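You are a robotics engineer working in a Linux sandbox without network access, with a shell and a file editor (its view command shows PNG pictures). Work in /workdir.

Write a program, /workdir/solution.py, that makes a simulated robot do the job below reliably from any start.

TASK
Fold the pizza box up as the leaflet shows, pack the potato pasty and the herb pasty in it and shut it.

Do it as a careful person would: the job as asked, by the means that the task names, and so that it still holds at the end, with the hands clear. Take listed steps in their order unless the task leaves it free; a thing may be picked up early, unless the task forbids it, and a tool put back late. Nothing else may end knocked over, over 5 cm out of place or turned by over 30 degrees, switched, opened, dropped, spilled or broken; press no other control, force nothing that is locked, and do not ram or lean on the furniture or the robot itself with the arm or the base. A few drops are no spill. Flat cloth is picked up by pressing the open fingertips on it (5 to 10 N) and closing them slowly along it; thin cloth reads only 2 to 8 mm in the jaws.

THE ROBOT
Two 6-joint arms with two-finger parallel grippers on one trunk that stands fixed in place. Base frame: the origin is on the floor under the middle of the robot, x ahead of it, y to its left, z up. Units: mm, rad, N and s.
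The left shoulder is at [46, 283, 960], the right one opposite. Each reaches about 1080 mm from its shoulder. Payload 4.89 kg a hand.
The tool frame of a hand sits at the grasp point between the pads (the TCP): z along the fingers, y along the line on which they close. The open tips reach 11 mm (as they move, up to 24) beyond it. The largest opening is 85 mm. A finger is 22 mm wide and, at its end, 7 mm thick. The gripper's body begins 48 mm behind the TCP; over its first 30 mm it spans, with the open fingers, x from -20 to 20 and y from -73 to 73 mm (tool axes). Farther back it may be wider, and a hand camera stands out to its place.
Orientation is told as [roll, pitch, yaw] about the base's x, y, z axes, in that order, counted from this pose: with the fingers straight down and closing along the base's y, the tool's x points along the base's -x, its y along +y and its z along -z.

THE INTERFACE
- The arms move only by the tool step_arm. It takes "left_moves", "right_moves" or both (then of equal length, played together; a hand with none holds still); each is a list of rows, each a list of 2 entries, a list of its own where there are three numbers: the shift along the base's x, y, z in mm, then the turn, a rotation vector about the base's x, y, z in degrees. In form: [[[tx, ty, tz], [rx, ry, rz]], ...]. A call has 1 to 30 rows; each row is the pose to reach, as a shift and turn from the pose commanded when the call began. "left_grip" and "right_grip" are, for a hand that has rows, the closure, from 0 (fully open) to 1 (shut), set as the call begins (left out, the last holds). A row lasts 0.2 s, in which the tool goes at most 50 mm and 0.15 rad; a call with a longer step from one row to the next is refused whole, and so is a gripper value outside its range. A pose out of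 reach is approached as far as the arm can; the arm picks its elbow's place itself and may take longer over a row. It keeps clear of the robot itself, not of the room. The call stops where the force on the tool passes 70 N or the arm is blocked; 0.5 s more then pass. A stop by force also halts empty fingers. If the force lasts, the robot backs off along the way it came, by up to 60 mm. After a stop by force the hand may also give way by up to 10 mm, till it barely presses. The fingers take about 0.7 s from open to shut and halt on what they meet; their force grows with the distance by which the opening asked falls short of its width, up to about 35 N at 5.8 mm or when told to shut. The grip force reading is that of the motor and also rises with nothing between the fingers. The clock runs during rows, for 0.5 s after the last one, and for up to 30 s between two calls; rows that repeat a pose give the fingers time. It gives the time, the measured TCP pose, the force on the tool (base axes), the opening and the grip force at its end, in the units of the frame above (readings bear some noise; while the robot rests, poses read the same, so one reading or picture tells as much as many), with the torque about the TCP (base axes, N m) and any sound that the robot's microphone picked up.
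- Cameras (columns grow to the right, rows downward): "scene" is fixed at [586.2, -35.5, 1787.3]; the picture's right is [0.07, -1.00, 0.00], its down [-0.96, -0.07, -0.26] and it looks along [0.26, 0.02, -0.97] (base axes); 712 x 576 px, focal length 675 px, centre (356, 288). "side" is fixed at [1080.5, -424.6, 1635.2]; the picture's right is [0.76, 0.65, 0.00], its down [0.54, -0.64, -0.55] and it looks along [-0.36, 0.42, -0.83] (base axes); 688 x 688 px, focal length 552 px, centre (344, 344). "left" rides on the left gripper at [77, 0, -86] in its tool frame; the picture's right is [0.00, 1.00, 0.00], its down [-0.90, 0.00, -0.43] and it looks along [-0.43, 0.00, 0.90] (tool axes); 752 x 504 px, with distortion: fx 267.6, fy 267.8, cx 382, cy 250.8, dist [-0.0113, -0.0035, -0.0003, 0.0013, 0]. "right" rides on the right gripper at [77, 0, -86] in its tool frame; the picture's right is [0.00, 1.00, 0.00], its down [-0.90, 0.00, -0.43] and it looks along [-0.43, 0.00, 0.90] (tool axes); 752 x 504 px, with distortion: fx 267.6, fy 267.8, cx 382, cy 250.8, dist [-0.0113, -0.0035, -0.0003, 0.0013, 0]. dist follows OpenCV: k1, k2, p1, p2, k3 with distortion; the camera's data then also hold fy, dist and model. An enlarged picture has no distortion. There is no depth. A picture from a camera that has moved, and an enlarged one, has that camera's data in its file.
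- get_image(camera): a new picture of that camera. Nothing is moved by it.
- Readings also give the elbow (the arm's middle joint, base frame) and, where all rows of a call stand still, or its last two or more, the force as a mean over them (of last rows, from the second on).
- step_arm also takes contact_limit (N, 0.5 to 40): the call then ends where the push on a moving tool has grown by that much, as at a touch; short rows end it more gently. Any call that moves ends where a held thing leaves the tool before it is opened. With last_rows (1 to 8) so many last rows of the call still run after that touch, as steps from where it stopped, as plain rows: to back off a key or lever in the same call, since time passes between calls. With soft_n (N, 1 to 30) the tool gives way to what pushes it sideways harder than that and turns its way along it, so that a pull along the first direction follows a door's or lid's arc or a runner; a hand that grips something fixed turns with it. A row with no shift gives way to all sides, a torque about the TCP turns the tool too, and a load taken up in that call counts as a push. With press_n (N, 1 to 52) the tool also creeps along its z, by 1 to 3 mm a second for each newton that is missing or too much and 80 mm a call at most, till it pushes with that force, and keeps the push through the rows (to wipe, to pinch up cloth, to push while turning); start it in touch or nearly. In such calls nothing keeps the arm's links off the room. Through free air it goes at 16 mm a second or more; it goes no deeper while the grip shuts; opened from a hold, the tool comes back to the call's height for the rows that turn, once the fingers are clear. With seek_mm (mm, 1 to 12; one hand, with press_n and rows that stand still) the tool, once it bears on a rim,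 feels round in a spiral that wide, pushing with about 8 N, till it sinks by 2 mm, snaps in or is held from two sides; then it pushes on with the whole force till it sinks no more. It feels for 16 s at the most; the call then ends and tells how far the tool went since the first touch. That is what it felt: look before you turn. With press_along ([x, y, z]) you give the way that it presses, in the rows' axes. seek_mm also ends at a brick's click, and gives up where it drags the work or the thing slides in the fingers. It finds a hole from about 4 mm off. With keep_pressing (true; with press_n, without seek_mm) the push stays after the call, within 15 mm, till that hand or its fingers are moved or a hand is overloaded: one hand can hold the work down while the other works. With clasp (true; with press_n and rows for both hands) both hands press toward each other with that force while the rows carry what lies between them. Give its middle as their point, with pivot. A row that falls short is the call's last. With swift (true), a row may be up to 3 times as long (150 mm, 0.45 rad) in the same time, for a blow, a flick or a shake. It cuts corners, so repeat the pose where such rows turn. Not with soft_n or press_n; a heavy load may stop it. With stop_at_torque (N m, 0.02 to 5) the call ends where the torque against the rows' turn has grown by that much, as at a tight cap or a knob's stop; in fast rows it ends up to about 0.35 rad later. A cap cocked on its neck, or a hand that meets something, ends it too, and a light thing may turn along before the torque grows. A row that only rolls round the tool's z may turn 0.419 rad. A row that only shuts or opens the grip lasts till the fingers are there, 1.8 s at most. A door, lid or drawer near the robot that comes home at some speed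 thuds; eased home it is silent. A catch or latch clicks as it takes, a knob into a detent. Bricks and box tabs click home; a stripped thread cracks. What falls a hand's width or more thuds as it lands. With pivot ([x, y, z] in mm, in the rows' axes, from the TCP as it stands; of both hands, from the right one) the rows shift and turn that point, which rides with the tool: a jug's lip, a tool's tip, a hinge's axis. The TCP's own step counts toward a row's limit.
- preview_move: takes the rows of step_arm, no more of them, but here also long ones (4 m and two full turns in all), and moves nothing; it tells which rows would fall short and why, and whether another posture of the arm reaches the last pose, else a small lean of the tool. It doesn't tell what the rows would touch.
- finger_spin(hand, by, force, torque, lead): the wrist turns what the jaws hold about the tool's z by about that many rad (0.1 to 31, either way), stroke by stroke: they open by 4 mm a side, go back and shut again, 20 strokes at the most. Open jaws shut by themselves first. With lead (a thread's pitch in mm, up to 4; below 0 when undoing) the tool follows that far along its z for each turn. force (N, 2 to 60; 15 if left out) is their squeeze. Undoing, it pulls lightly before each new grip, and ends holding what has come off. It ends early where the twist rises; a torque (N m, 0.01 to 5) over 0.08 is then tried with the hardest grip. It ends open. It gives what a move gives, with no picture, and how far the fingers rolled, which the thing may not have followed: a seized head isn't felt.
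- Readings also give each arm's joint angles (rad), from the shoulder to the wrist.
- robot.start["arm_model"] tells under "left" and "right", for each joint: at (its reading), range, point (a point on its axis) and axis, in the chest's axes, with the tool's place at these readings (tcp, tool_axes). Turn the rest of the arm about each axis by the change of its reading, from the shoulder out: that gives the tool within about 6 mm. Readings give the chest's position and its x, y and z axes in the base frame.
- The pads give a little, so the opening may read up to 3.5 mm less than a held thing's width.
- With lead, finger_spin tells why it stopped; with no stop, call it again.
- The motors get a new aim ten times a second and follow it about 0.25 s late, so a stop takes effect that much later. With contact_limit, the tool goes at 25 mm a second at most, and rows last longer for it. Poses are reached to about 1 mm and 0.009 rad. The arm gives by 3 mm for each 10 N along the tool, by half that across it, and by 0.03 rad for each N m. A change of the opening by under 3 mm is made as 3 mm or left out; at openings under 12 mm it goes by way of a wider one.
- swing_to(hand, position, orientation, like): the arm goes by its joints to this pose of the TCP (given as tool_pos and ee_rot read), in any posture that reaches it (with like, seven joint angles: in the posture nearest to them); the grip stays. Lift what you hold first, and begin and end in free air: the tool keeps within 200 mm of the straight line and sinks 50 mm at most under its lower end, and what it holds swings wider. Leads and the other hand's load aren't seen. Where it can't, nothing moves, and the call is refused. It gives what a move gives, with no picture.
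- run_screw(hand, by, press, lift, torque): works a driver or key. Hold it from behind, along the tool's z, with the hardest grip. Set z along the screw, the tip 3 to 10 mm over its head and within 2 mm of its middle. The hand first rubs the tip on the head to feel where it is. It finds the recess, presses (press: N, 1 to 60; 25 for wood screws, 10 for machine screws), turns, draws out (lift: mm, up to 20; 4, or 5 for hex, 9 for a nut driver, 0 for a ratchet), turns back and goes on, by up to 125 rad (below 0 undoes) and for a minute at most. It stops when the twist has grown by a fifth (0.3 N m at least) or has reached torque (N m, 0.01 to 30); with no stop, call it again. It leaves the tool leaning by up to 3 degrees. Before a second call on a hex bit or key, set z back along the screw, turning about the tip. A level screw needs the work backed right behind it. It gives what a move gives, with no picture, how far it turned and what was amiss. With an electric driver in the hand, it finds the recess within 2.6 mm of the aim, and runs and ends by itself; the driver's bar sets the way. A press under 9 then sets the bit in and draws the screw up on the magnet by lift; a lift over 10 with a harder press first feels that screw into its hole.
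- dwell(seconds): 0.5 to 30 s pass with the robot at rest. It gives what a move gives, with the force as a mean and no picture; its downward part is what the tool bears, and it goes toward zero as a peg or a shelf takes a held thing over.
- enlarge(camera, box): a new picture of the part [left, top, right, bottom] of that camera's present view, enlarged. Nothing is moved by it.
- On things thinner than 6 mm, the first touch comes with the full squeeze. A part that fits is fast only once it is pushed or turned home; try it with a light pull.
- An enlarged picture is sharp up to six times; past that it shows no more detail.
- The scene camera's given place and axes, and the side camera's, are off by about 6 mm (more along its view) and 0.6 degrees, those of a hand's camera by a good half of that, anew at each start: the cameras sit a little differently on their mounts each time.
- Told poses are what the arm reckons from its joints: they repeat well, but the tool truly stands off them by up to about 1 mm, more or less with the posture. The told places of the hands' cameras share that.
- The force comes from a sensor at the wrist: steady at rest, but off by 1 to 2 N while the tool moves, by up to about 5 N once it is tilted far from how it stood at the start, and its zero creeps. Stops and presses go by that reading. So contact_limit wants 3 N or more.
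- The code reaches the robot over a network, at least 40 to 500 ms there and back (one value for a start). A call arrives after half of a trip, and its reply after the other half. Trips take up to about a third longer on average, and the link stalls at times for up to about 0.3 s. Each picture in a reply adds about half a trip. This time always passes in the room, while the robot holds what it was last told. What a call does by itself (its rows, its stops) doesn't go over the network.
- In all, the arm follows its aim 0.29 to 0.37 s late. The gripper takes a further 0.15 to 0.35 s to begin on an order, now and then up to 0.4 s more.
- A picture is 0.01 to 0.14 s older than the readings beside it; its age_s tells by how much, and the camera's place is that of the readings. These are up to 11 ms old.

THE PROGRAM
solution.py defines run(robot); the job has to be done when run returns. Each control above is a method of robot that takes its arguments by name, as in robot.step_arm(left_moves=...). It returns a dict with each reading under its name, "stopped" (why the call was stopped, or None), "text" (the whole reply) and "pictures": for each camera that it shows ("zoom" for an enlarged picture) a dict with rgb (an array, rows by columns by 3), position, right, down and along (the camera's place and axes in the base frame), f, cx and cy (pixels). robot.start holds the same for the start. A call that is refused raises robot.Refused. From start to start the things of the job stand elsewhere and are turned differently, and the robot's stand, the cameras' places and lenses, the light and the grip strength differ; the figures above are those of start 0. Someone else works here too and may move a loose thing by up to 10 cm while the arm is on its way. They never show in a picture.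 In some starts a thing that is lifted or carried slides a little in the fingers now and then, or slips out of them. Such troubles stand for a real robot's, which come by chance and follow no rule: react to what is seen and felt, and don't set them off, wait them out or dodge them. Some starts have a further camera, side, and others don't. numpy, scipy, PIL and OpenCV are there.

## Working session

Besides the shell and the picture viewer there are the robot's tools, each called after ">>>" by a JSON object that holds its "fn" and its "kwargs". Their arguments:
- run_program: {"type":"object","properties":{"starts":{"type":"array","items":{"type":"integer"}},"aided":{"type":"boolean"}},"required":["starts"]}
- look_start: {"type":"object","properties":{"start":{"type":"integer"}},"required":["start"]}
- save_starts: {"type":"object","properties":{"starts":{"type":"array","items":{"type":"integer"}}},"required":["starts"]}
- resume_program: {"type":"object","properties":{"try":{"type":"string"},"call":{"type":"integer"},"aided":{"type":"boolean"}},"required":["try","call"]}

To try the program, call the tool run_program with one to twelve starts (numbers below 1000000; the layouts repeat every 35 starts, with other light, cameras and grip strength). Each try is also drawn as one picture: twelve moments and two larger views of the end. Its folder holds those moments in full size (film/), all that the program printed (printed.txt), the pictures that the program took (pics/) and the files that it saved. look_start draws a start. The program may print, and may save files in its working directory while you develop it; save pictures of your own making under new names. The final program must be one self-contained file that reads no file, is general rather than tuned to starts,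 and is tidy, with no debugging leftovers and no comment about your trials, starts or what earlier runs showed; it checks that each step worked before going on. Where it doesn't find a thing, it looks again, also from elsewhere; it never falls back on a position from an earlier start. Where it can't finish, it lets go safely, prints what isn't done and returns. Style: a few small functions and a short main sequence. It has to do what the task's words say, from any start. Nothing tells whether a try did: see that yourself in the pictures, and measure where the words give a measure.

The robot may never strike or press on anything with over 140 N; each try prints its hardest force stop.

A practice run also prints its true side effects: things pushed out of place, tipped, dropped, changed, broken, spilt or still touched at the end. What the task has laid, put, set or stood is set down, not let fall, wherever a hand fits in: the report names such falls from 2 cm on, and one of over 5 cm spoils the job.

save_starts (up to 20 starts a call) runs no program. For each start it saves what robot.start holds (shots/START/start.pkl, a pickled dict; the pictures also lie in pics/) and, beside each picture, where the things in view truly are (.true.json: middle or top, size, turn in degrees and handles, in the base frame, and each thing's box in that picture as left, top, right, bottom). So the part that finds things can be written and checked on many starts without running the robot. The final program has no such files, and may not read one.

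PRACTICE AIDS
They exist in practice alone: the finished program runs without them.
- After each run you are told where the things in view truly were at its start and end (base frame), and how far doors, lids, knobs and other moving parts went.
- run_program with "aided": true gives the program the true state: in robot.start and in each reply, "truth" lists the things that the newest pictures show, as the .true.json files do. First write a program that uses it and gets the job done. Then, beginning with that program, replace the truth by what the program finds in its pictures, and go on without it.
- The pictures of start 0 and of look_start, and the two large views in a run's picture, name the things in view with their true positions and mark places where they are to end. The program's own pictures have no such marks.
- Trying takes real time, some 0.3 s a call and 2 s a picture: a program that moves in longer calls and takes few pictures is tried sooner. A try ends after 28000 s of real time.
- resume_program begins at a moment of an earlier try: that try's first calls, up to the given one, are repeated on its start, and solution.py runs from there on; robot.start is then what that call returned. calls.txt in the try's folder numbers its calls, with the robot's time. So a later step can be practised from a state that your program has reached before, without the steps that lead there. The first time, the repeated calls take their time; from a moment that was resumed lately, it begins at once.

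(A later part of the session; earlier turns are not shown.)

```bash
cd /workdir; ls; wc -l dev/*.py; cat mk.sh
```

```text
dev
geo.py
mk.sh
mont.py
outl.py
pics
runs
shots
solution.py
start0
top.py
tv.py
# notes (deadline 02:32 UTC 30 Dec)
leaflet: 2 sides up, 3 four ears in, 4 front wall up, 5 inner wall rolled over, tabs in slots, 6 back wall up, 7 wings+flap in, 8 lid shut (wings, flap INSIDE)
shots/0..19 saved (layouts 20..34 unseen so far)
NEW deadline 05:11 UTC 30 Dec
box frame: origin base centre, v toward lid (yaw0: +y), u = +x at yaw0. table z=740, card 3mm. hinges: sides u=+-81.4 (49 tall), ears v=+-83.1 (55 long), back wall v=86.6, lid v=135.7, flap v=298.5 (40), wings u=+-77 (38), front v=-86.7, top -135.7, inner -142.3 (len ~48)
pasties 109x52x22 on board (top z 752), 100 apart. box x 730..850,y -40..262,yaw -29..50. arms UR5e, axis1 at (60,+-420), tool-down reach ~920
  162 dev/core.py
   20 dev/dbg.py
   18 dev/e1.py
   17 dev/e2.py
   31 dev/e3.py
   21 dev/e4.py
  117 dev/fold.py
   62 dev/lib0.py
   76 dev/mock.py
  119 dev/see.py
   31 dev/t1.py
    7 dev/t2.py
   12 dev/t3.py
  693 total
#!/bin/sh
cd /workdir; cat dev/core.py dev/see.py dev/fold.py dev/dbg.py dev/$1.py > solution.py
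```

```bash
cd /workdir; cat dev/core.py dev/see.py dev/fold.py dev/dbg.py
```

```text
import re

import cv2
import numpy as np
from scipy import ndimage, optimize
from scipy.spatial.transform import Rotation

# Gripper, in the tool frame (mm).
DOWN = np.diag([-1.0, 1.0, -1.0])
PAD_HALF_WIDTH, PAD_THICK, TIP_SHUT, FULL_OPEN = 11.0, 7.5, 24.2, 85.0
UP = np.array([0.0, 0.0, 1.0])


class Trouble(Exception):
    """A step did not work."""


def turn(x=0.0, y=0.0, z=0.0):
    """Rotation matrix of a rotation vector in degrees."""
    return Rotation.from_rotvec([x, y, z], degrees=True).as_matrix()


def turn_between(a, b):
    return Rotation.from_matrix(b @ a.T).as_rotvec(degrees=True)


def attitude(lean_u=0.0, lean_v=0.0, spin=0.0):
    """Fingers down, spun about the vertical, then the wrist leant toward +u and +v."""
    return turn(-lean_v, lean_u) @ turn(z=spin) @ DOWN


def tip_depth(opening):
    """How far the fingertips reach beyond the TCP; the fingers swing on parallel links."""
    return TIP_SHUT - 57.0 + np.sqrt(57.2 ** 2 - (opening / 2 - 5.5) ** 2)


def tip_at(point, rot, toward=(0, 0, 0), opening=0.0):
    """TCP pose that puts the tips' middle, or their outermost edge `toward` a side, at point."""
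    side = np.sign(np.round(rot.T @ np.asarray(toward, float), 2))
    offset = [side[0] * PAD_HALF_WIDTH, side[1] * (opening / 2 + PAD_THICK), tip_depth(opening)]
    return np.asarray(point, float) - rot @ offset, rot


def shifted(pose, by):
    return pose[0] + by, pose[1]


def blend(a, b, share):
    return a[0] + share * (b[0] - a[0]), turn(*share * turn_between(a[1], b[1])) @ a[1]


class Frame:
    """A level frame on the table: origin in the base frame, yaw in degrees."""

    def __init__(self, origin=(0, 0, 0), yaw=0.0):
        self.origin, self.yaw, self.axes = np.array(origin, float), yaw, turn(z=yaw)

    def point(self, local):
        return self.origin + np.asarray(local, float) @ self.axes.T

    def to_base(self, pose):
        return self.point(pose[0]), self.axes @ pose[1]

    def from_base(self, pose):
        return (pose[0] - self.origin) @ self.axes, self.axes.T @ pose[1]


class Cell:
    """The robot, its latest readings and the frame in which the hands are told their poses."""

    def __init__(self, robot):
        self.robot, self.reading, self.frame = robot, robot.start, Frame()
        self.left, self.right = Hand(self, "left"), Hand(self, "right")

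    def wait(self, seconds):
        self.reading = self.robot.dwell(seconds=seconds)


class Hand:
    def __init__(self, cell, name):
        self.cell, self.name = cell, name
        self.sync()

    def read(self, key):
        return np.array(self.cell.reading[f"{self.name}_{key}"], float)

    def measured(self):
        return self.read("tool_pos"), Rotation.from_euler("xyz", self.read("ee_rot")).as_matrix() @ DOWN

    def sync(self):
        """Take the measured pose for the commanded one; right only in free air."""
        self.aim = self.measured()

    @property
    def pose(self):
        return self.cell.frame.from_base(self.measured())

    @property
    def target(self):
        return self.cell.frame.from_base(self.aim)

    @property
    def force(self):
        return self.read("wrist_force") @ self.cell.frame.axes

    def rows(self, poses, step, degrees):
        rows, last = [], self.aim
        for pose in map(self.cell.frame.to_base, poses):
            count = max(np.linalg.norm(pose[0] - last[0]) / step,
                        np.linalg.norm(turn_between(last[1], pose[1])) / degrees, 1)
            count = int(np.ceil(count - 1e-6))
            rows += [blend(last, pose, (k + 1) / count) for k in range(count)]
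            last = pose
        return rows

    def move(self, *poses, step=48.0, degrees=8.4, opening=None, **options):
        """Go through the poses; returns why the move was stopped, or None."""
        rows = self.rows(poses, step, degrees)
        if opening is not None:
            options[self.name + "_grip"] = float(np.clip(1 - opening / FULL_OPEN, 0, 1))
        for first in range(0, len(rows), 30):
            part, start = rows[first:first + 30], self.aim
            options[self.name + "_moves"] = [[(p - start[0]).tolist(), turn_between(start[1], r).tolist()]
                                             for p, r in part]
            self.cell.reading = self.cell.robot.step_arm(**options)
            self.aim = part[-1]
            stopped = self.cell.reading["stopped"]
            if stopped:
                self.sync()
                if "contact_limit" not in options:
                    raise Trouble(f"the {self.name} hand was {stopped}")
                return stopped
        return None

    def travel(self, *poses, opening=None):
        """A quick move through free air."""
        self.move(*[p for pose in poses for p in (pose,)], step=70.0, degrees=16.0, opening=opening, swift=True)

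    def shift(self, by, **options):
        return self.move(shifted(self.target, by), **options)

    def feel(self, by, what, limit=3.0, step=2.0):
        """Creep along `by` until the fingers touch something."""
        start = self.aim
        if not self.shift(by, contact_limit=limit, step=step):
            raise Trouble(f"the {self.name} hand did not find {what}")
        way = self.cell.frame.axes @ by / np.linalg.norm(by)
        self.aim = shifted(start, way * ((self.aim[0] - start[0]) @ way))

    def pin(self, rot, u, v, newtons=40.0):
        """Press the shut fingers on the box's floor and keep them pressing."""
        self.travel(tip_at((u, v, 110), rot), opening=0)
        self.move(tip_at((u, v, 11), rot, -UP))
        self.feel(-16 * UP, "the box's floor", limit=4, step=3)
        self.move(*[shifted(self.target, [-2, 0, 0])] * 6, press_n=newtons, press_along=[0, 0, -1],
                  keep_pressing=True)

    def rise(self, by=110.0):
        """Come straight up from where the hand stands."""
        self.sync()
        self.shift(by * UP)
        self.sync()


# The blank, in its own frame: origin under the floor's middle, u across, v toward the lid (mm).
CARD = 3.0
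SIDE_U, WALL, EAR_V, END_V = 81.4, 49.2, 83.1, 86.6
WING_U, WING, LID, FLAP = 77.0, 41.0, 162.8, 41.0
FRONT_EDGE_V = -190.8
HALF_OUTLINE = [(0, -190.8), (28.5, -190.8), (31, -193.8), (61, -193.8), (63.5, -190.8), (75.5, -190.8),
                (79, -143), (85, -144.5), (118, -144.5), (128.7, -124), (128.7, -85), (130.6, -85),
                (130.6, 85), (128.7, 85), (128.7, 118), (118, 139), (84, 139), (84, 143), (92.7, 148),
                (102, 157.7), (110, 170), (118, 186.5), (118, 276), (78.5, 293), (78.5, 298.5),
                (72, 300), (60, 340), (0, 340)]
OUTLINE = np.array(HALF_OUTLINE + [(-u, v) for u, v in HALF_OUTLINE[-2:0:-1]], float)
TABLE_HEIGHT = 740.0
MAP_STEP = 2.0
MAP_X, MAP_Y = np.arange(400, 1300, MAP_STEP), np.arange(-700, 800, MAP_STEP)


def project(picture, points):
    offset = points - np.array(picture["position"])
    depth = np.maximum(offset @ np.array(picture["along"]), 1.0)
    x, y = offset @ np.array(picture["right"]) / depth, offset @ np.array(picture["down"]) / depth
    if picture.get("dist") is not None:
        k1, k2, p1, p2, k3 = picture["dist"]
        r2 = np.minimum(x * x + y * y, 4.0)
        gain = 1 + k1 * r2 + k2 * r2 ** 2 + k3 * r2 ** 3
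        x, y = (x * gain + 2 * p1 * x * y + p2 * (r2 + 2 * x * x),
                y * gain + p1 * (r2 + 2 * y * y) + 2 * p2 * x * y)
    return picture["cx"] + picture["f"] * x - 0.5, picture["cy"] + picture.get("fy", picture["f"]) * y - 0.5


def colours_at(picture, points):
    """The picture's colours at a 2-D array of points in space; black outside the picture."""
    columns, rows = project(picture, points)
    image = cv2.GaussianBlur(np.asarray(picture["rgb"], np.float32), (0, 0), 0.7)
    return cv2.remap(image, columns.astype(np.float32), rows.astype(np.float32), cv2.INTER_LINEAR)


def warmth(colours):
    """Above 0 for card, wood and pastry, below 0 for the green table, about 0 for grey things."""
    return (colours[..., 0] - colours[..., 1]) / (colours[..., 0] + colours[..., 1] + 40.0)


def is_table(colours):
    return (warmth(colours) < -0.035) & (colours[..., 1] > 0.88 * colours[..., 2])


def top_view(picture, height):
    return colours_at(picture, np.stack(np.broadcast_arrays(MAP_X[:, None], MAP_Y, height), -1))


def map_cells(points):
    """Row and column in a top view."""
    return (np.asarray(points)[..., :2] - [MAP_X[0], MAP_Y[0]]) / MAP_STEP


def outline_samples(spacing=5.0):
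    """Points along the blank's outline with their outward normals."""
    points, normals = [], []
    for a, b in zip(OUTLINE, np.roll(OUTLINE, -1, 0)):
        length = np.linalg.norm(b - a)
        for along in np.arange(3.0, length - 2.0, spacing):
            points.append([*(a + (b - a) * along / length), 0.0])
            normals.append([(b - a)[1] / length, (a - b)[0] / length, 0.0])
    return np.array(points), np.array(normals)


def search_blank(picture, height):
    """Rough pose of the flat blank: card inside its outline and table around it."""
    view = top_view(picture, height)[::2, ::2]
    table, card = is_table(view).astype(np.float32), (warmth(view) > 0.05).astype(np.float32)
    table, card = (np.pad(m, 100) for m in (table, card))
    best = (-np.inf, None)
    for yaw in range(-180, 180, 4):
        inside = np.zeros((201, 201), np.uint8)
        corners = OUTLINE @ turn(z=yaw)[:2, :2].T / (2 * MAP_STEP) + 100
        cv2.fillPoly(inside, [np.round(corners[:, ::-1]).astype(np.int32)], 1)
        rim = (cv2.dilate(inside, np.ones((9, 9))) - inside).astype(np.float32)
        inside = inside.astype(np.float32)
        score = (cv2.matchTemplate(table, rim / rim.sum() - 3 * inside / inside.sum(), cv2.TM_CCORR)
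                 + cv2.matchTemplate(card, 0.5 * inside / inside.sum(), cv2.TM_CCORR))
        row, column = np.unravel_index(score.argmax(), score.shape)
        if score[row, column] > best[0]:
            best = score[row, column], Frame((MAP_X[2 * row], MAP_Y[2 * column], height), yaw)
    return best[1]


def fit_blank(picture, frame):
    """Refine the blank's pose on its edges; also returns the share of the outline that agrees."""
    points, normals = outline_samples()
    for reach in (18.0, 10.0, 6.0, 6.0):
        spots, ways = frame.point(points), normals @ frame.axes.T
        hidden_side = np.sum(ways * (np.array(picture["position"]) - spots), 1) < 0
        spots[:, 2] += CARD * hidden_side
        steps = np.linspace(-reach, reach, 49)
        colours = colours_at(picture, spots[:, None] + steps[:, None] * ways[:, None])
        red = colours[..., 0] - colours[..., 1]
        inner, outer = red[:, :4].mean(1), red[:, -4:].mean(1)
        usable = (warmth(colours[:, :4]).min(1) > 0.04) & is_table(colours[:, -4:]).all(1)
        if usable.sum() < 30:
            return frame, 0.0
        offsets = ((red > ((inner + outer) / 2)[:, None]).mean(1) * 2 - 1)[usable] * reach
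        levers = np.cross(spots - frame.origin, ways)[usable, 2]
        terms = np.c_[ways[usable, :2], levers * np.pi / 180]
        fit = optimize.least_squares(lambda d: terms @ d - offsets, np.zeros(3), loss="cauchy", f_scale=reach / 6)
        frame = Frame(frame.origin + [*fit.x[:2], 0], frame.yaw + fit.x[2])
    return frame, np.sum(np.abs(fit.fun) < 2.5) / len(points)


def table_edge(picture, height):
    """x of the table's near edge."""
    table = ndimage.binary_opening(is_table(top_view(picture, height)), iterations=2)
    labels, count = ndimage.label(table)
    if count == 0:
        raise Trouble("the table is not in view")
    table = labels == 1 + np.argmax(np.bincount(labels.ravel())[1:])
    starts = MAP_X[table.argmax(0)[table.any(0)]]
    votes = np.sum(np.abs(starts[:, None] - starts) <= 3, 1) * (starts < np.percentile(starts, 60))
    return float(np.mean(starts[np.abs(starts - starts[votes.argmax()]) <= 5])) - MAP_STEP / 2


# The blank, in its own frame: origin under the floor's middle, u across, v toward the lid.
CARD = 3.0
SIDE_U, WALL = 81.4, 49.2
EAR_V, END_V = 83.1, 86.6
FRONT_EDGE_V, FLAP_EDGE_V = -190.8, 340.0
CREASE_TIME = 4.0


def on_panel(hinge, outward, angle, radius):
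    """Point on the outer face of a panel that is raised by `angle` from lying flat along `outward`."""
    c, s = np.cos(np.radians(angle)), np.sin(np.radians(angle))
    return hinge + radius * (c * outward + s * UP) + CARD / 2 * (s * outward - c * UP)


def prise_up(hand, hinge, outward, length, angle, squeeze, rot):
    """Press the fingertips against a flat panel's edge, carry it up by friction and let it go."""
    def at(point):
        return tip_at(point, rot, -outward)

    start = on_panel(hinge, outward, 0, length + 6)
    for attempt in range(2):
        hand.travel(at(start + 70 * UP), opening=0)
        hand.move(at(start + 5 * UP))
        free = hand.force
        hand.feel(-12 * UP, "the table", step=1.5)
        hand.feel(-14 * outward, "the card's edge", limit=4, step=1.5)
        error = hand.target[0] - at(on_panel(hinge, outward, 0, length))[0]
        hand.shift(-squeeze * outward - UP, step=1.5)
        dbg('squeezed', hand, error, pic=False)
        angles = np.linspace(0, 1, 15)[1:] ** 1.5 * angle
        hand.move(*[at(on_panel(hinge, outward, a, length - squeeze) + error) for a in angles])
        carried = np.linalg.norm(hand.force - free) > 2.0
        dbg('prised', hand, carried)
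        hand.shift(length * (1 - np.cos(np.radians(angle))) * outward + 14 * outward)
        if carried:
            return
    raise Trouble("a panel would not come up from the table")


def fold_side(hand, side):
    """Fold a side wall well past upright, so that it springs back to nearly upright."""
    hinge, outward = np.array([side * SIDE_U, 0, CARD / 2]), np.array([side, 0.0, 0.0])
    rot, below = attitude(), 10.0
    if side > 0:
        prise_up(hand, hinge, outward, WALL, 35, 5.0, rot)
        first = 13
    else:
        first = 0
        hand.travel(tip_at(on_panel(hinge, outward, 0, WALL + 10) + 90 * UP, rot, -outward), opening=0)
    path = [on_panel(hinge, outward, first, WALL + 8) - below * UP]
    path += [on_panel(hinge, outward, a, WALL - np.interp(a, [40, 80], [5, 0])) - below * UP
             for a in np.linspace(first, 90, 12)]
    poses = [tip_at(p, rot, -outward) for p in path]
    hand.move(poses[0])
    hand.move(*poses[1:], step=8)
    dbg('up', hand)
    over = [tip_at(on_panel(hinge, outward, a, WALL - below) + [0, (a - 90) * 0.6, 0],
                   attitude(0, (a - 90) * 0.3), -outward)
            for a in np.linspace(98, 140, 6)]
    hand.move(*over)
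    hand.cell.wait(CREASE_TIME)
    dbg('over', hand)
    hand.move(*over[::-2], shifted(over[0], 12 * outward + 30 * UP), shifted(over[0], 12 * outward + 70 * UP))
    dbg('side done', hand)


def fold_ear(hand, side, end, rot):
    """Sweep an ear round its upright hinge until it nearly lies along the side wall."""
    def at(angle, radius, height=28.0):
        c, s = np.cos(np.radians(angle)), np.sin(np.radians(angle))
        along, behind = np.array([-side * s, end * c, 0]), np.array([side * c, end * s, 0])
        reach = np.abs(behind @ rot[:, :2]) @ [PAD_HALF_WIDTH, PAD_THICK] + CARD / 2
        return tip_at(np.array([side * SIDE_U, end * EAR_V, height]) + radius * along + reach * behind, rot)

    hand.travel(at(-24, 40, 85), opening=0)
    sweep = [at(a, 38) for a in np.linspace(-10, 165, 13)]
    hand.move(at(-24, 40), *sweep, step=20)
    hand.cell.wait(CREASE_TIME)
    dbg('ear held', hand)
    hand.move(*sweep[:5:-2], at(80, 38, 85), step=30)
    dbg('ear done', hand)


def raise_front(hand):
    """Stand the front wall up, roll the inner wall over the ears and squeeze its tabs into the slots."""
    hinge, outward = np.array([0, -END_V, CARD / 2]), np.array([0.0, -1.0, 0.0])
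    prise_up(hand, hinge, outward, -FRONT_EDGE_V - END_V, 55, 4.0, attitude(spin=90))
    dbg('let go', hand)
    gap, rot = 38.0, attitude(0, -40)

    def lead(point, rot):
        """Pose that puts the tip of the leading finger's pad at the point."""
        return np.asarray(point, float) - rot @ [0, gap / 2, tip_depth(gap)], rot

    hand.travel(lead((0, -215, 80), rot), opening=gap)
    hand.move(lead((0, -215, 38), rot))
    path = [lead(on_panel(hinge, outward, a, 80) + [0, -5, 0], rot) for a in np.linspace(28, 90, 6)]
    hand.move(*path, step=15)
    dbg('front up', hand)
    outer_face = -END_V - CARD / 2

    def straddle(lean, height, gap):
        """Pose with the tip of the trailing finger's pad on the front wall's outer face."""
        rot = attitude(0, -lean)
        return np.array([0, outer_face, height]) - rot @ [0, -gap / 2, tip_depth(gap)], rot

    for lean, height in ((40, 44), (35, 32), (28, 20), (20, 12)):
        hand.move(straddle(lean, height, gap), step=6, degrees=3)
        dbg(f'roll {lean}', hand)
    for lean, height, gap in ((14, 11, 32), (9, 10, 26), (4, 10, 20), (0, 10, 14), (0, 10, 8)):
        hand.move(*[straddle(lean, height, gap)] * 3, opening=gap)
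        dbg(f'clamp {gap}', hand, hand.read('grasp_force'))
    hand.move(*[hand.target] * 3, opening=25)
    hand.rise(90)
    dbg('front done', hand)

np.set_printoptions(precision=1,suppress=True,linewidth=200)
TRUTH={}
def note(r):
    for t in r.get('truth',[]) or []: TRUTH[t['name']]=t
    return {t['name'] for t in r.get('truth',[]) or []}
SH={'left side':'Ls','right side':'Rs','left front ear':'Lfe','right front ear':'Rfe','left back ear':'Lbe','right back ear':'Rbe','front wall':'F','wall top':'T','inner wall':'I','back wall':'B','lid':'lid','left lid wing':'Lw','right lid wing':'Rw','lid flap':'flap'}
def dbg(tag,hand,*more,cam=None,pic=True):
    c=hand.cell
    seen=note(c.robot.get_image(camera=cam or hand.name)) if pic else set()
    b=TRUTH.get('pizza box'); s=''
    if b and 'pizza box' in seen:
        s=f"box {((np.array(b['centre'])-c.frame.origin)@c.frame.axes).round().astype(int)} {b['yaw']:.0f}"+(f" tilt{b['tilt']}" if b['tilt'] else '')
    s+=' '+' '.join(f"{v}={TRUTH['pizza box '+k]['now']:.0f}" for k,v in SH.items() if 'pizza box '+k in seen and abs(TRUTH['pizza box '+k]['now'])>.9)
    snd=[l for l in c.reading['text'].split('\n') if 'sound' in l or 'heard' in l]
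    print(f"{c.reading['t']:.0f}s {tag}: e={hand.pose[0]-hand.target[0]} F={hand.force} w={hand.read('gripper_width')} {s}",*more,*snd)
def true_frame(cell):
    note(cell.robot.get_image(camera='scene'))
    b=TRUTH['pizza box']; a=[TRUTH[k]['axis'] for k in ('pizza box back wall','pizza box lid') if k in TRUTH][0]
    return Frame([b['centre'][0],b['centre'][1],740],(np.degrees(np.arctan2(a[1],a[0]))+b['yaw'])/2)
```

```bash
cd /workdir; cat dev/t1.py dev/t2.py dev/t3.py dev/mock.py tv.py top.py mont.py; ls runs; nproc; free -g; ls start0/pics; cat shots/0/pics/000_scene.true.json | head -150
```

```text
def drag(cell,goal):
    h=cell.left; cell.frame=true_frame(cell); rot=attitude()
    h.travel(tip_at((0,0,110),rot,opening=85),opening=85)
    h.move(tip_at((0,0,11),rot,opening=85)); h.feel(-16*UP,'floor',limit=4,step=3)
    p=h.target; h.move(p,p,p,press_n=10,press_along=[0,0,-1]); h.sync(); p=h.target
    cell.frame=goal
    h.move(p,step=20,degrees=4,press_n=10,press_along=[0,0,-1]); dbg('dragged',h)
    h.rise(150)
def sides(cell):
    L,R=cell.left,cell.right
    L.travel(tip_at((-100,150,150),attitude()))
    R.pin(attitude(0,-30,90),0,-15); dbg('pin',R)
    fold_side(L,-1)
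    fold_side(L,1)
def backears(cell):
    L,R=cell.left,cell.right
    fold_ear(L,1,1,attitude())
    fold_ear(L,-1,1,attitude())
def mock_run(robot):
    cell=Cell(robot); cell.frame=true_frame(cell); L,R=cell.left,cell.right
    L.travel(tip_at((-100,150,150),attitude()))
    R.pin(attitude(0,-30,90),0,-15)
    fold_side(L,-1)
    fold_side(L,1)
    fold_ear(L,1,1,attitude())
    fold_ear(L,-1,1,attitude())
def run(robot):
    cell=Cell(robot); note(robot.start)
    drag(cell,Frame([690,170,740],0))
    cell.frame=true_frame(cell); print(cell.frame.origin,cell.frame.yaw)
    sides(cell); backears(cell)
def mock_run(robot):
    cell=Cell(robot); cell.frame=true_frame(cell); L,R=cell.left,cell.right
    L.pin(attitude(0,28,0),0,5)
    raise_front(R)
def run(robot):
    cell=Cell(robot); cell.frame=Frame([700.5,148,740],-2.5); L,R=cell.left,cell.right
    raise_front(R); dbg('x',R,cam='side')
def run(robot):
    cell=Cell(robot); cell.frame=Frame([700.5,148,740],-2.5); h=cell.right
    hinge, out = np.array([0, -END_V, CARD / 2]), np.array([0.0, -1.0, 0.0]); Ln=104.2
    for name,rot,q in (('narrow',attitude(spin=90),4),('narrow',attitude(spin=90),2.5)):
        at=lambda p: tip_at(p,rot,-out)
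        s=on_panel(hinge,out,0,Ln+5)
        h.travel(at(s+70*UP),opening=0); h.move(at(s+4*UP)); h.feel(-12*UP,'t',step=1.5); dbg('table',h,pic=False); h.feel(-14*out,'e',limit=4,step=1.5)
        err=h.target[0]-at(on_panel(hinge,out,0,Ln))[0]; p0=at(on_panel(hinge,out,0,Ln))[0]; dbg('edge',h,err)
        robot.enlarge(camera='right',box=[340,240,425,310])
        for a in (0,1,2,4,7,11):
            h.move(at(on_panel(hinge,out,a,Ln-q)+err),step=2); dbg(f'{a}',h,h.pose[0]-p0)
        h.shift(15*out); dbg('off',h)
"""kinematic mock: python3 dev/mock.py x0 y0 [x0 y0 ...]; calls solution.mock_run(robot, frame)"""
import sys,pickle,numpy as np,traceback,importlib.util
from scipy.spatial.transform import Rotation as Rot
from scipy.spatial import cKDTree
R0=np.diag([-1.,1,-1]); ST=pickle.load(open('/workdir/shots/0/start.pkl','rb'))
def rod(a,t):
    K=np.array([[0,-a[2],a[1]],[a[2],0,-a[0]],[-a[1],a[0],0]]); return np.eye(3)+np.sin(t)*K+(1-np.cos(t))*K@K
class Arm:
    def __init__(s,h):
        m=ST['arm_model'][h]; k=[0,1,3,4,5,6]
        s.q0=np.array(m['at'])[k]; s.P=np.array(m['point'])[k]+[0,0,960]; s.A=np.array(m['axis'])[k]; s.A/=np.linalg.norm(s.A,axis=1)[:,None]
        s.rng=np.array(m['range'])[k]; s.t=np.array(m['tcp'])+[0,0,960]; s.R=Rot.from_matrix(np.array(m['tool_axes']).T).as_matrix(); s.q=s.q0.copy(); s.w=85.
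        s.p,s.Q,_,_=s.fk(s.q)
    def fk(s,q):
        R=np.eye(3); t=np.zeros(3); P=[];A=[]
        for i in range(6):
            P.append(R@s.P[i]+t); A.append(R@s.A[i]); r=rod(s.A[i],q[i]-s.q0[i]); t=t+R@(s.P[i]-r@s.P[i]); R=R@r
        return R@s.t+t,R@s.R,np.array(P),np.array(A)
    def ik(s,p,Q):
        q=s.q.copy()
        for _ in range(40):
            t,R,P,A=s.fk(q); e=np.r_[(p-t)/300,Rot.from_matrix(Q@R.T).as_rotvec()]
            if np.abs(e).max()<1e-4: break
            J=np.vstack([np.cross(A,t-P).T/300,A.T]); d=np.linalg.solve(J.T@J+1e-4*np.eye(6),J.T@e); q=np.clip(q+d*min(1,.3/np.abs(d).max()),s.rng[:,0],s.rng[:,1])
        s.q=q; s.p,s.Q=p,Q; return np.abs(e).max()*300
    def spheres(s):
        t,R,P,A=s.fk(s.q); h=s.w/2; d=24.2-57+np.sqrt(57.2**2-(h-5.5)**2); L=[]
        for g in(1,-1):
            for x in(-7,0,7):
                for z in(4,12): L.append((x,g*(h+3.7),d-z,4))
                for z in(24,34): L.append((x,g*(h+7),d-z,7))
            for k in(0,.5,1):
                for x in(-8,8): L.append((x,g*((h+24)*(1-k)+(55+h/6)*k),(d-52)*(1-k)+(-66-h/2)*k,9))
        L+=[(0,0,-68,20),(0,0,-105,38),(0,0,-140,40),(0,0,-180,42),(0,0,-215,45),(0,0,-255,48),(80,10,-97,20),(80,-10,-97,20),(55,0,-110,14)]
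        L=np.array(L,float); S=[np.c_[L[:,:3]@R.T+t,L[:,3]]]
        w2=P[4]; w1=P[3]; ax=A[3]*np.sign(A[3]@(w1-w2))
        for a,b,r in((P[5],w2,45),(w2-A[4]*45,w2+A[4]*45,45),(w2,w1+ax*15,45),(w1,P[2]+ax*((w1-P[2])@ax),42)):
            S.append(np.array([[*(a+(b-a)*k),r] for k in np.linspace(0,1,int(np.linalg.norm(b-a)/25)+2)]))
        return np.vstack(S)
class Robot:
    class Refused(Exception): pass
    def __init__(s): s.a={h:Arm(h) for h in('left','right')}; s.t=0; s.log={}; s.start=s.reply()
    def reply(s,stopped=None):
        r={'t':s.t,'stopped':stopped,'text':'','pictures':{},'arm_model':ST['arm_model'],'chest position':[0,0,960.],'chest axes':np.eye(3).tolist()}
        for h,a in s.a.items():
            r.update({h+'_tool_pos':a.p,h+'_ee_rot':Rot.from_matrix(a.Q@R0.T).as_euler('xyz'),h+"_wrist_force":np.random.randn(3)*30,h+'_gripper_width':a.w,h+'_grasp_force':0,h+'_joint angles':np.insert(a.q,2,0)})
        return r
    def dwell(s,seconds): s.t+=seconds; return s.reply()
    def get_image(s,camera): return s.reply()
    def step_arm(s,**k):
        st=[f for f in traceback.extract_stack() if f.filename.endswith('solution.py')]
        key=f"{st[0].lineno} "+(st[1].name if len(st)>1 else '')+' '+(st[0].line or '')[:46]
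        g=s.log.setdefault(key,dict(err=0,elbow=9,lim=9,gap=999,low=999,w2=9,t=0)); t0=s.t; stop=None
        hs=[h for h in s.a if h+'_moves' in k]; base={h:(s.a[h].p,s.a[h].Q) for h in hs}; n=len(k[hs[0]+'_moves']); assert n<=30
        if 'contact_limit' in k: n=max(1,n//2); stop='stopped'
        for i in range(n):
            for h in hs:
                a=s.a[h]
                if h+'_grip' in k: a.w=85*(1-k[h+'_grip'])
                d,r=k[h+'_moves'][i]; p=base[h][0]+d; Q=Rot.from_rotvec(r,degrees=True).as_matrix()@base[h][1]; f=3 if k.get('swift') else 1
                assert np.linalg.norm(p-a.p)<=50*f and Rot.from_matrix(Q@a.Q.T).magnitude()<=.15*f
                g['err']=max(g['err'],a.ik(p,Q)); g['elbow']=min(g['elbow'],a.q[2]); g['w2']=min(g['w2'],abs(np.sin(a.q[4])))
                g['lim']=min(g['lim'],np.minimum(a.q-a.rng[:,0],a.rng[:,1]-a.q)[[0,1,3,4,5]].min())
            A,B=s.a['left'].spheres(),s.a['right'].spheres()
            g['gap']=min(g['gap'],(np.linalg.norm(A[:,None,:3]-B[None,:,:3],axis=2)-A[:,None,3]-B[None,:,3]).min())
            for h in hs: S=(A if h=='left' else B)[24+12:]; g['low']=min(g['low'],(S[:,2]-S[:,3]).min()-740)
            s.t+=.2
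        s.t+=.8; g['t']+=s.t-t0; return s.reply(stop)
if __name__=='__main__':
    sp=importlib.util.spec_from_file_location('solution','/workdir/solution.py'); S=importlib.util.module_from_spec(sp); sp.loader.exec_module(S)
    S.dbg=lambda *a,**k:None; S.check=lambda *a,**k:None
    v=list(map(float,sys.argv[1:])); logs=[]
    for x,y in zip(v[::2],v[1::2]):
        r=Robot(); S.true_frame=lambda c:S.Frame([x,y,740],0); S.mock_run(r); logs.append(r.log)
    for k in logs[0]:
        print(f"{k[:60]:60}",' | '.join((f"ERR{g['err']:.0f} " if g['err']>.5 else '')+f"el{g['elbow']:.2f} lim{g['lim']:.1f} s{g['w2']:.1f} gap{g['gap']:.0f} low{g['low']:.0f}" for g in (l[k] for l in logs)),f"{logs[0][k]['t']:.0f}s")
import pickle,json,time,numpy as np
exec(open('dev/core.py').read()+open('dev/see.py').read())
np.set_printoptions(precision=1,suppress=True)
for s in range(20):
    st=pickle.load(open(f'shots/{s}/start.pkl','rb'))
    b=[t for c in('scene','side') for t in json.load(open(f'shots/{s}/pics/000_{c}.true.json'))['things'] if t['name']=='pizza box'][0]
    t=time.time(); f0=search_blank(st['pictures']['scene'],740.); o=f"{s} {time.time()-t:.1f}s "
    for c in ('scene','side','left'):
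        f,q=fit_blank(st['pictures'][c],f0); e=table_edge(st['pictures'][c],740.)
        o+=f"| {(f.origin-b['centre'])[:2]} {f.yaw-b['yaw']:.1f} q{q:.2f} e{e-(f.origin-b['centre'])[0]:.0f} "
    print(o)
import numpy as np,cv2,pickle,json
def proj(pic,P):
    d=P-np.array(pic['position']); z=d@np.array(pic['along'])
    x=d@np.array(pic['right'])/z; y=d@np.array(pic['down'])/z
    if pic.get('dist') is not None:
        k1,k2,p1,p2,k3=pic['dist']; r=x*x+y*y; g=1+k1*r+k2*r*r+k3*r**3
        x,y=x*g+2*p1*x*y+p2*(r+2*x*x),y*g+p1*(r+2*y*y)+2*p2*x*y
    return np.stack([pic['cx']+pic['f']*x,pic['cy']+pic.get('fy',pic['f'])*y],-1)
if __name__=='__main__':
    ims=[]
    for s in range(20):
        st=pickle.load(open(f'shots/{s}/start.pkl','rb')); pic=st['pictures']['scene']
        xs=np.arange(1300,500,-3.);ys=np.arange(650,-550,-3.)
        G=np.stack(np.broadcast_arrays(xs[:,None],ys[None,:],740.),-1)
        m=proj(pic,G).astype(np.float32)
        im=cv2.remap(pic['rgb'],m[...,0],m[...,1],cv2.INTER_LINEAR)
        for x in (600,800,1000): cv2.line(im,(0,int((1300-x)/3)),(400,int((1300-x)/3)),(255,255,255),1)
        for y in (-200,0,200,400): cv2.line(im,(int((650-y)/3),0),(int((650-y)/3),300),(255,255,255) if y else (255,0,0),1)
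        cv2.putText(im,str(s),(3,20),0,.7,(255,255,0),2); ims.append(im)
    cv2.imwrite('pics/m.png',np.vstack([np.hstack(ims[i:i+5]) for i in range(0,20,5)])[...,::-1])
    print(pic.keys())
import sys,glob
from PIL import Image,ImageDraw
# usage: mont.py out cols width files...
out,cols,w=sys.argv[1],int(sys.argv[2]),int(sys.argv[3]); fs=sys.argv[4:]
ims=[Image.open(f).convert('RGB') for f in fs]; ims=[i.resize((w,int(i.height*w/i.width)),Image.LANCZOS) for i in ims]
h=max(i.height for i in ims); W=Image.new('RGB',(cols*w,-(-len(ims)//cols)*h))
for k,i in enumerate(ims):
    ImageDraw.Draw(i).text((3,3),fs[k].split('/')[-1][:-4],fill=(255,255,0)); W.paste(i,(k%cols*w,k//cols*h))
W.save(out)
002_start0
003_start0
004_start0
005_start0
006_start0
007_start0
008_start0
009_start0
010_start0
011_start0
012_start0
013_start0
014_start0
2
               total        used        free      shared  buff/cache   available
Mem:               3           0           3           0           0           3
Swap:              0           0           0
000_left.json
000_left.png
000_right.json
000_right.png
000_scene.json
000_scene.png
000_side.json
000_side.png
{"time_s": 0.0, "things": [{"name": "pizza box", "centre": [786.0, 38.0, 741.0], "size": [163.0, 173.0, 3.0], "yaw": 4.0, "tilt": 0, "foot_top_z": [740.0, 743.0], "box": [268, 278, 381, 381]}, {"name": "potato pasty", "centre": [869.0, -239.0, 763.0], "size": [109.0, 52.0, 22.0], "yaw": -105.0, "tilt": 0, "foot_top_z": [752.0, 773.0], "box": [471, 268, 539, 309]}, {"name": "pizza box inside", "top": [786.0, 40.0, 743.0], "size": [136.0, 136.0], "yaw": 4.0}, {"name": "herb pasty", "centre": [963.0, -274.0, 763.0], "size": [109.0, 52.0, 22.0], "yaw": -114.0, "tilt": 0, "foot_top_z": [752.0, 773.0], "box": [496, 212, 561, 256]},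 {"name": "pizza box left lid wing", "centre": [673.0, 251.0, 741.0], "handles": [[659.0, 261.0, 741.0]], "moves": "turns", "axis": [-0.08, 1.0, 0.0], "pivot": [693.0, 249.0, 741.0], "now": 0.0, "shut_open": [90.0, 0.0], "box": [135, 377, 232, 404]}, {"name": "pizza box left back ear", "centre": [672.0, 140.0, 741.0], "handles": [[680.0, 162.0, 741.0]], "moves": "turns", "axis": [1.0, 0.08, 0.0], "pivot": [673.0, 113.0, 741.0], "now": 0.0, "shut_open": [90.0, 0.0], "box": [232, 382, 270, 411]}, {"name": "pizza box lid", "centre": [769.0, 255.0, 741.0], "moves": "turns", "axis": [1.0, 0.08, 0.0], "pivot": [776.0, 173.0, 741.0], "now": 0.0, "shut_open": [90.0, 0.0], "box": [130, 280, 241, 378]}, {"name": "pizza box back wall", "centre": [778.0, 149.0, 741.0], "moves": "turns", "axis": [1.0, 0.08, 0.0], "pivot": [779.0, 124.0, 741.0], "now": -0.0, "shut_open": [90.0, 0.0], "box": [236, 278, 272, 381]}, {"name": "pizza box left side", "centre": [680.0, 30.0, 741.0], "moves": "turns", "axis": [-0.08, 1.0, 0.0], "pivot": [705.0, 32.0, 741.0], "now": 0.0, "shut_open": [90.0, 0.0], "box": [269, 380, 379, 413]}, {"name": "pizza box lid flap", "centre": [762.0, 356.0, 741.0], "handles": [[761.0, 369.0, 741.0]], "moves": "turns", "axis": [1.0, 0.08, 0.0], "pivot": [763.0, 336.0, 741.0], "now": 0.0, "shut_open": [90.0, 0.0], "box": [105, 284, 139, 374]}, {"name": "pizza box left front ear", "centre": [689.0, -82.0, 741.0], "handles": [[701.0, -104.0, 741.0]], "moves": "turns", "axis": [-1.0, -0.08, 0.0], "pivot": [686.0, -53.0, 741.0], "now": -0.0, "shut_open": [90.0, 0.0], "box": [378, 383, 418, 412]}, {"name": "pizza box inner wall", "centre": [799.0, -128.0, 741.0], "handles": [[800.0, -144.0, 741.0]], "moves": "turns", "axis": [-1.0, -0.08, 0.0], "pivot": [797.0, -104.0, 741.0],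 "now": 0.0, "shut_open": [90.0, 0.0], "box": [415, 280, 449, 379]}, {"name": "pizza box right lid wing", "centre": [865.0, 265.0, 741.0], "handles": [[878.0, 278.0, 741.0]], "moves": "turns", "axis": [0.08, -1.0, 0.0], "pivot": [846.0, 261.0, 741.0], "now": 0.0, "shut_open": [90.0, 0.0], "box": [143, 256, 237, 281]}]}
```

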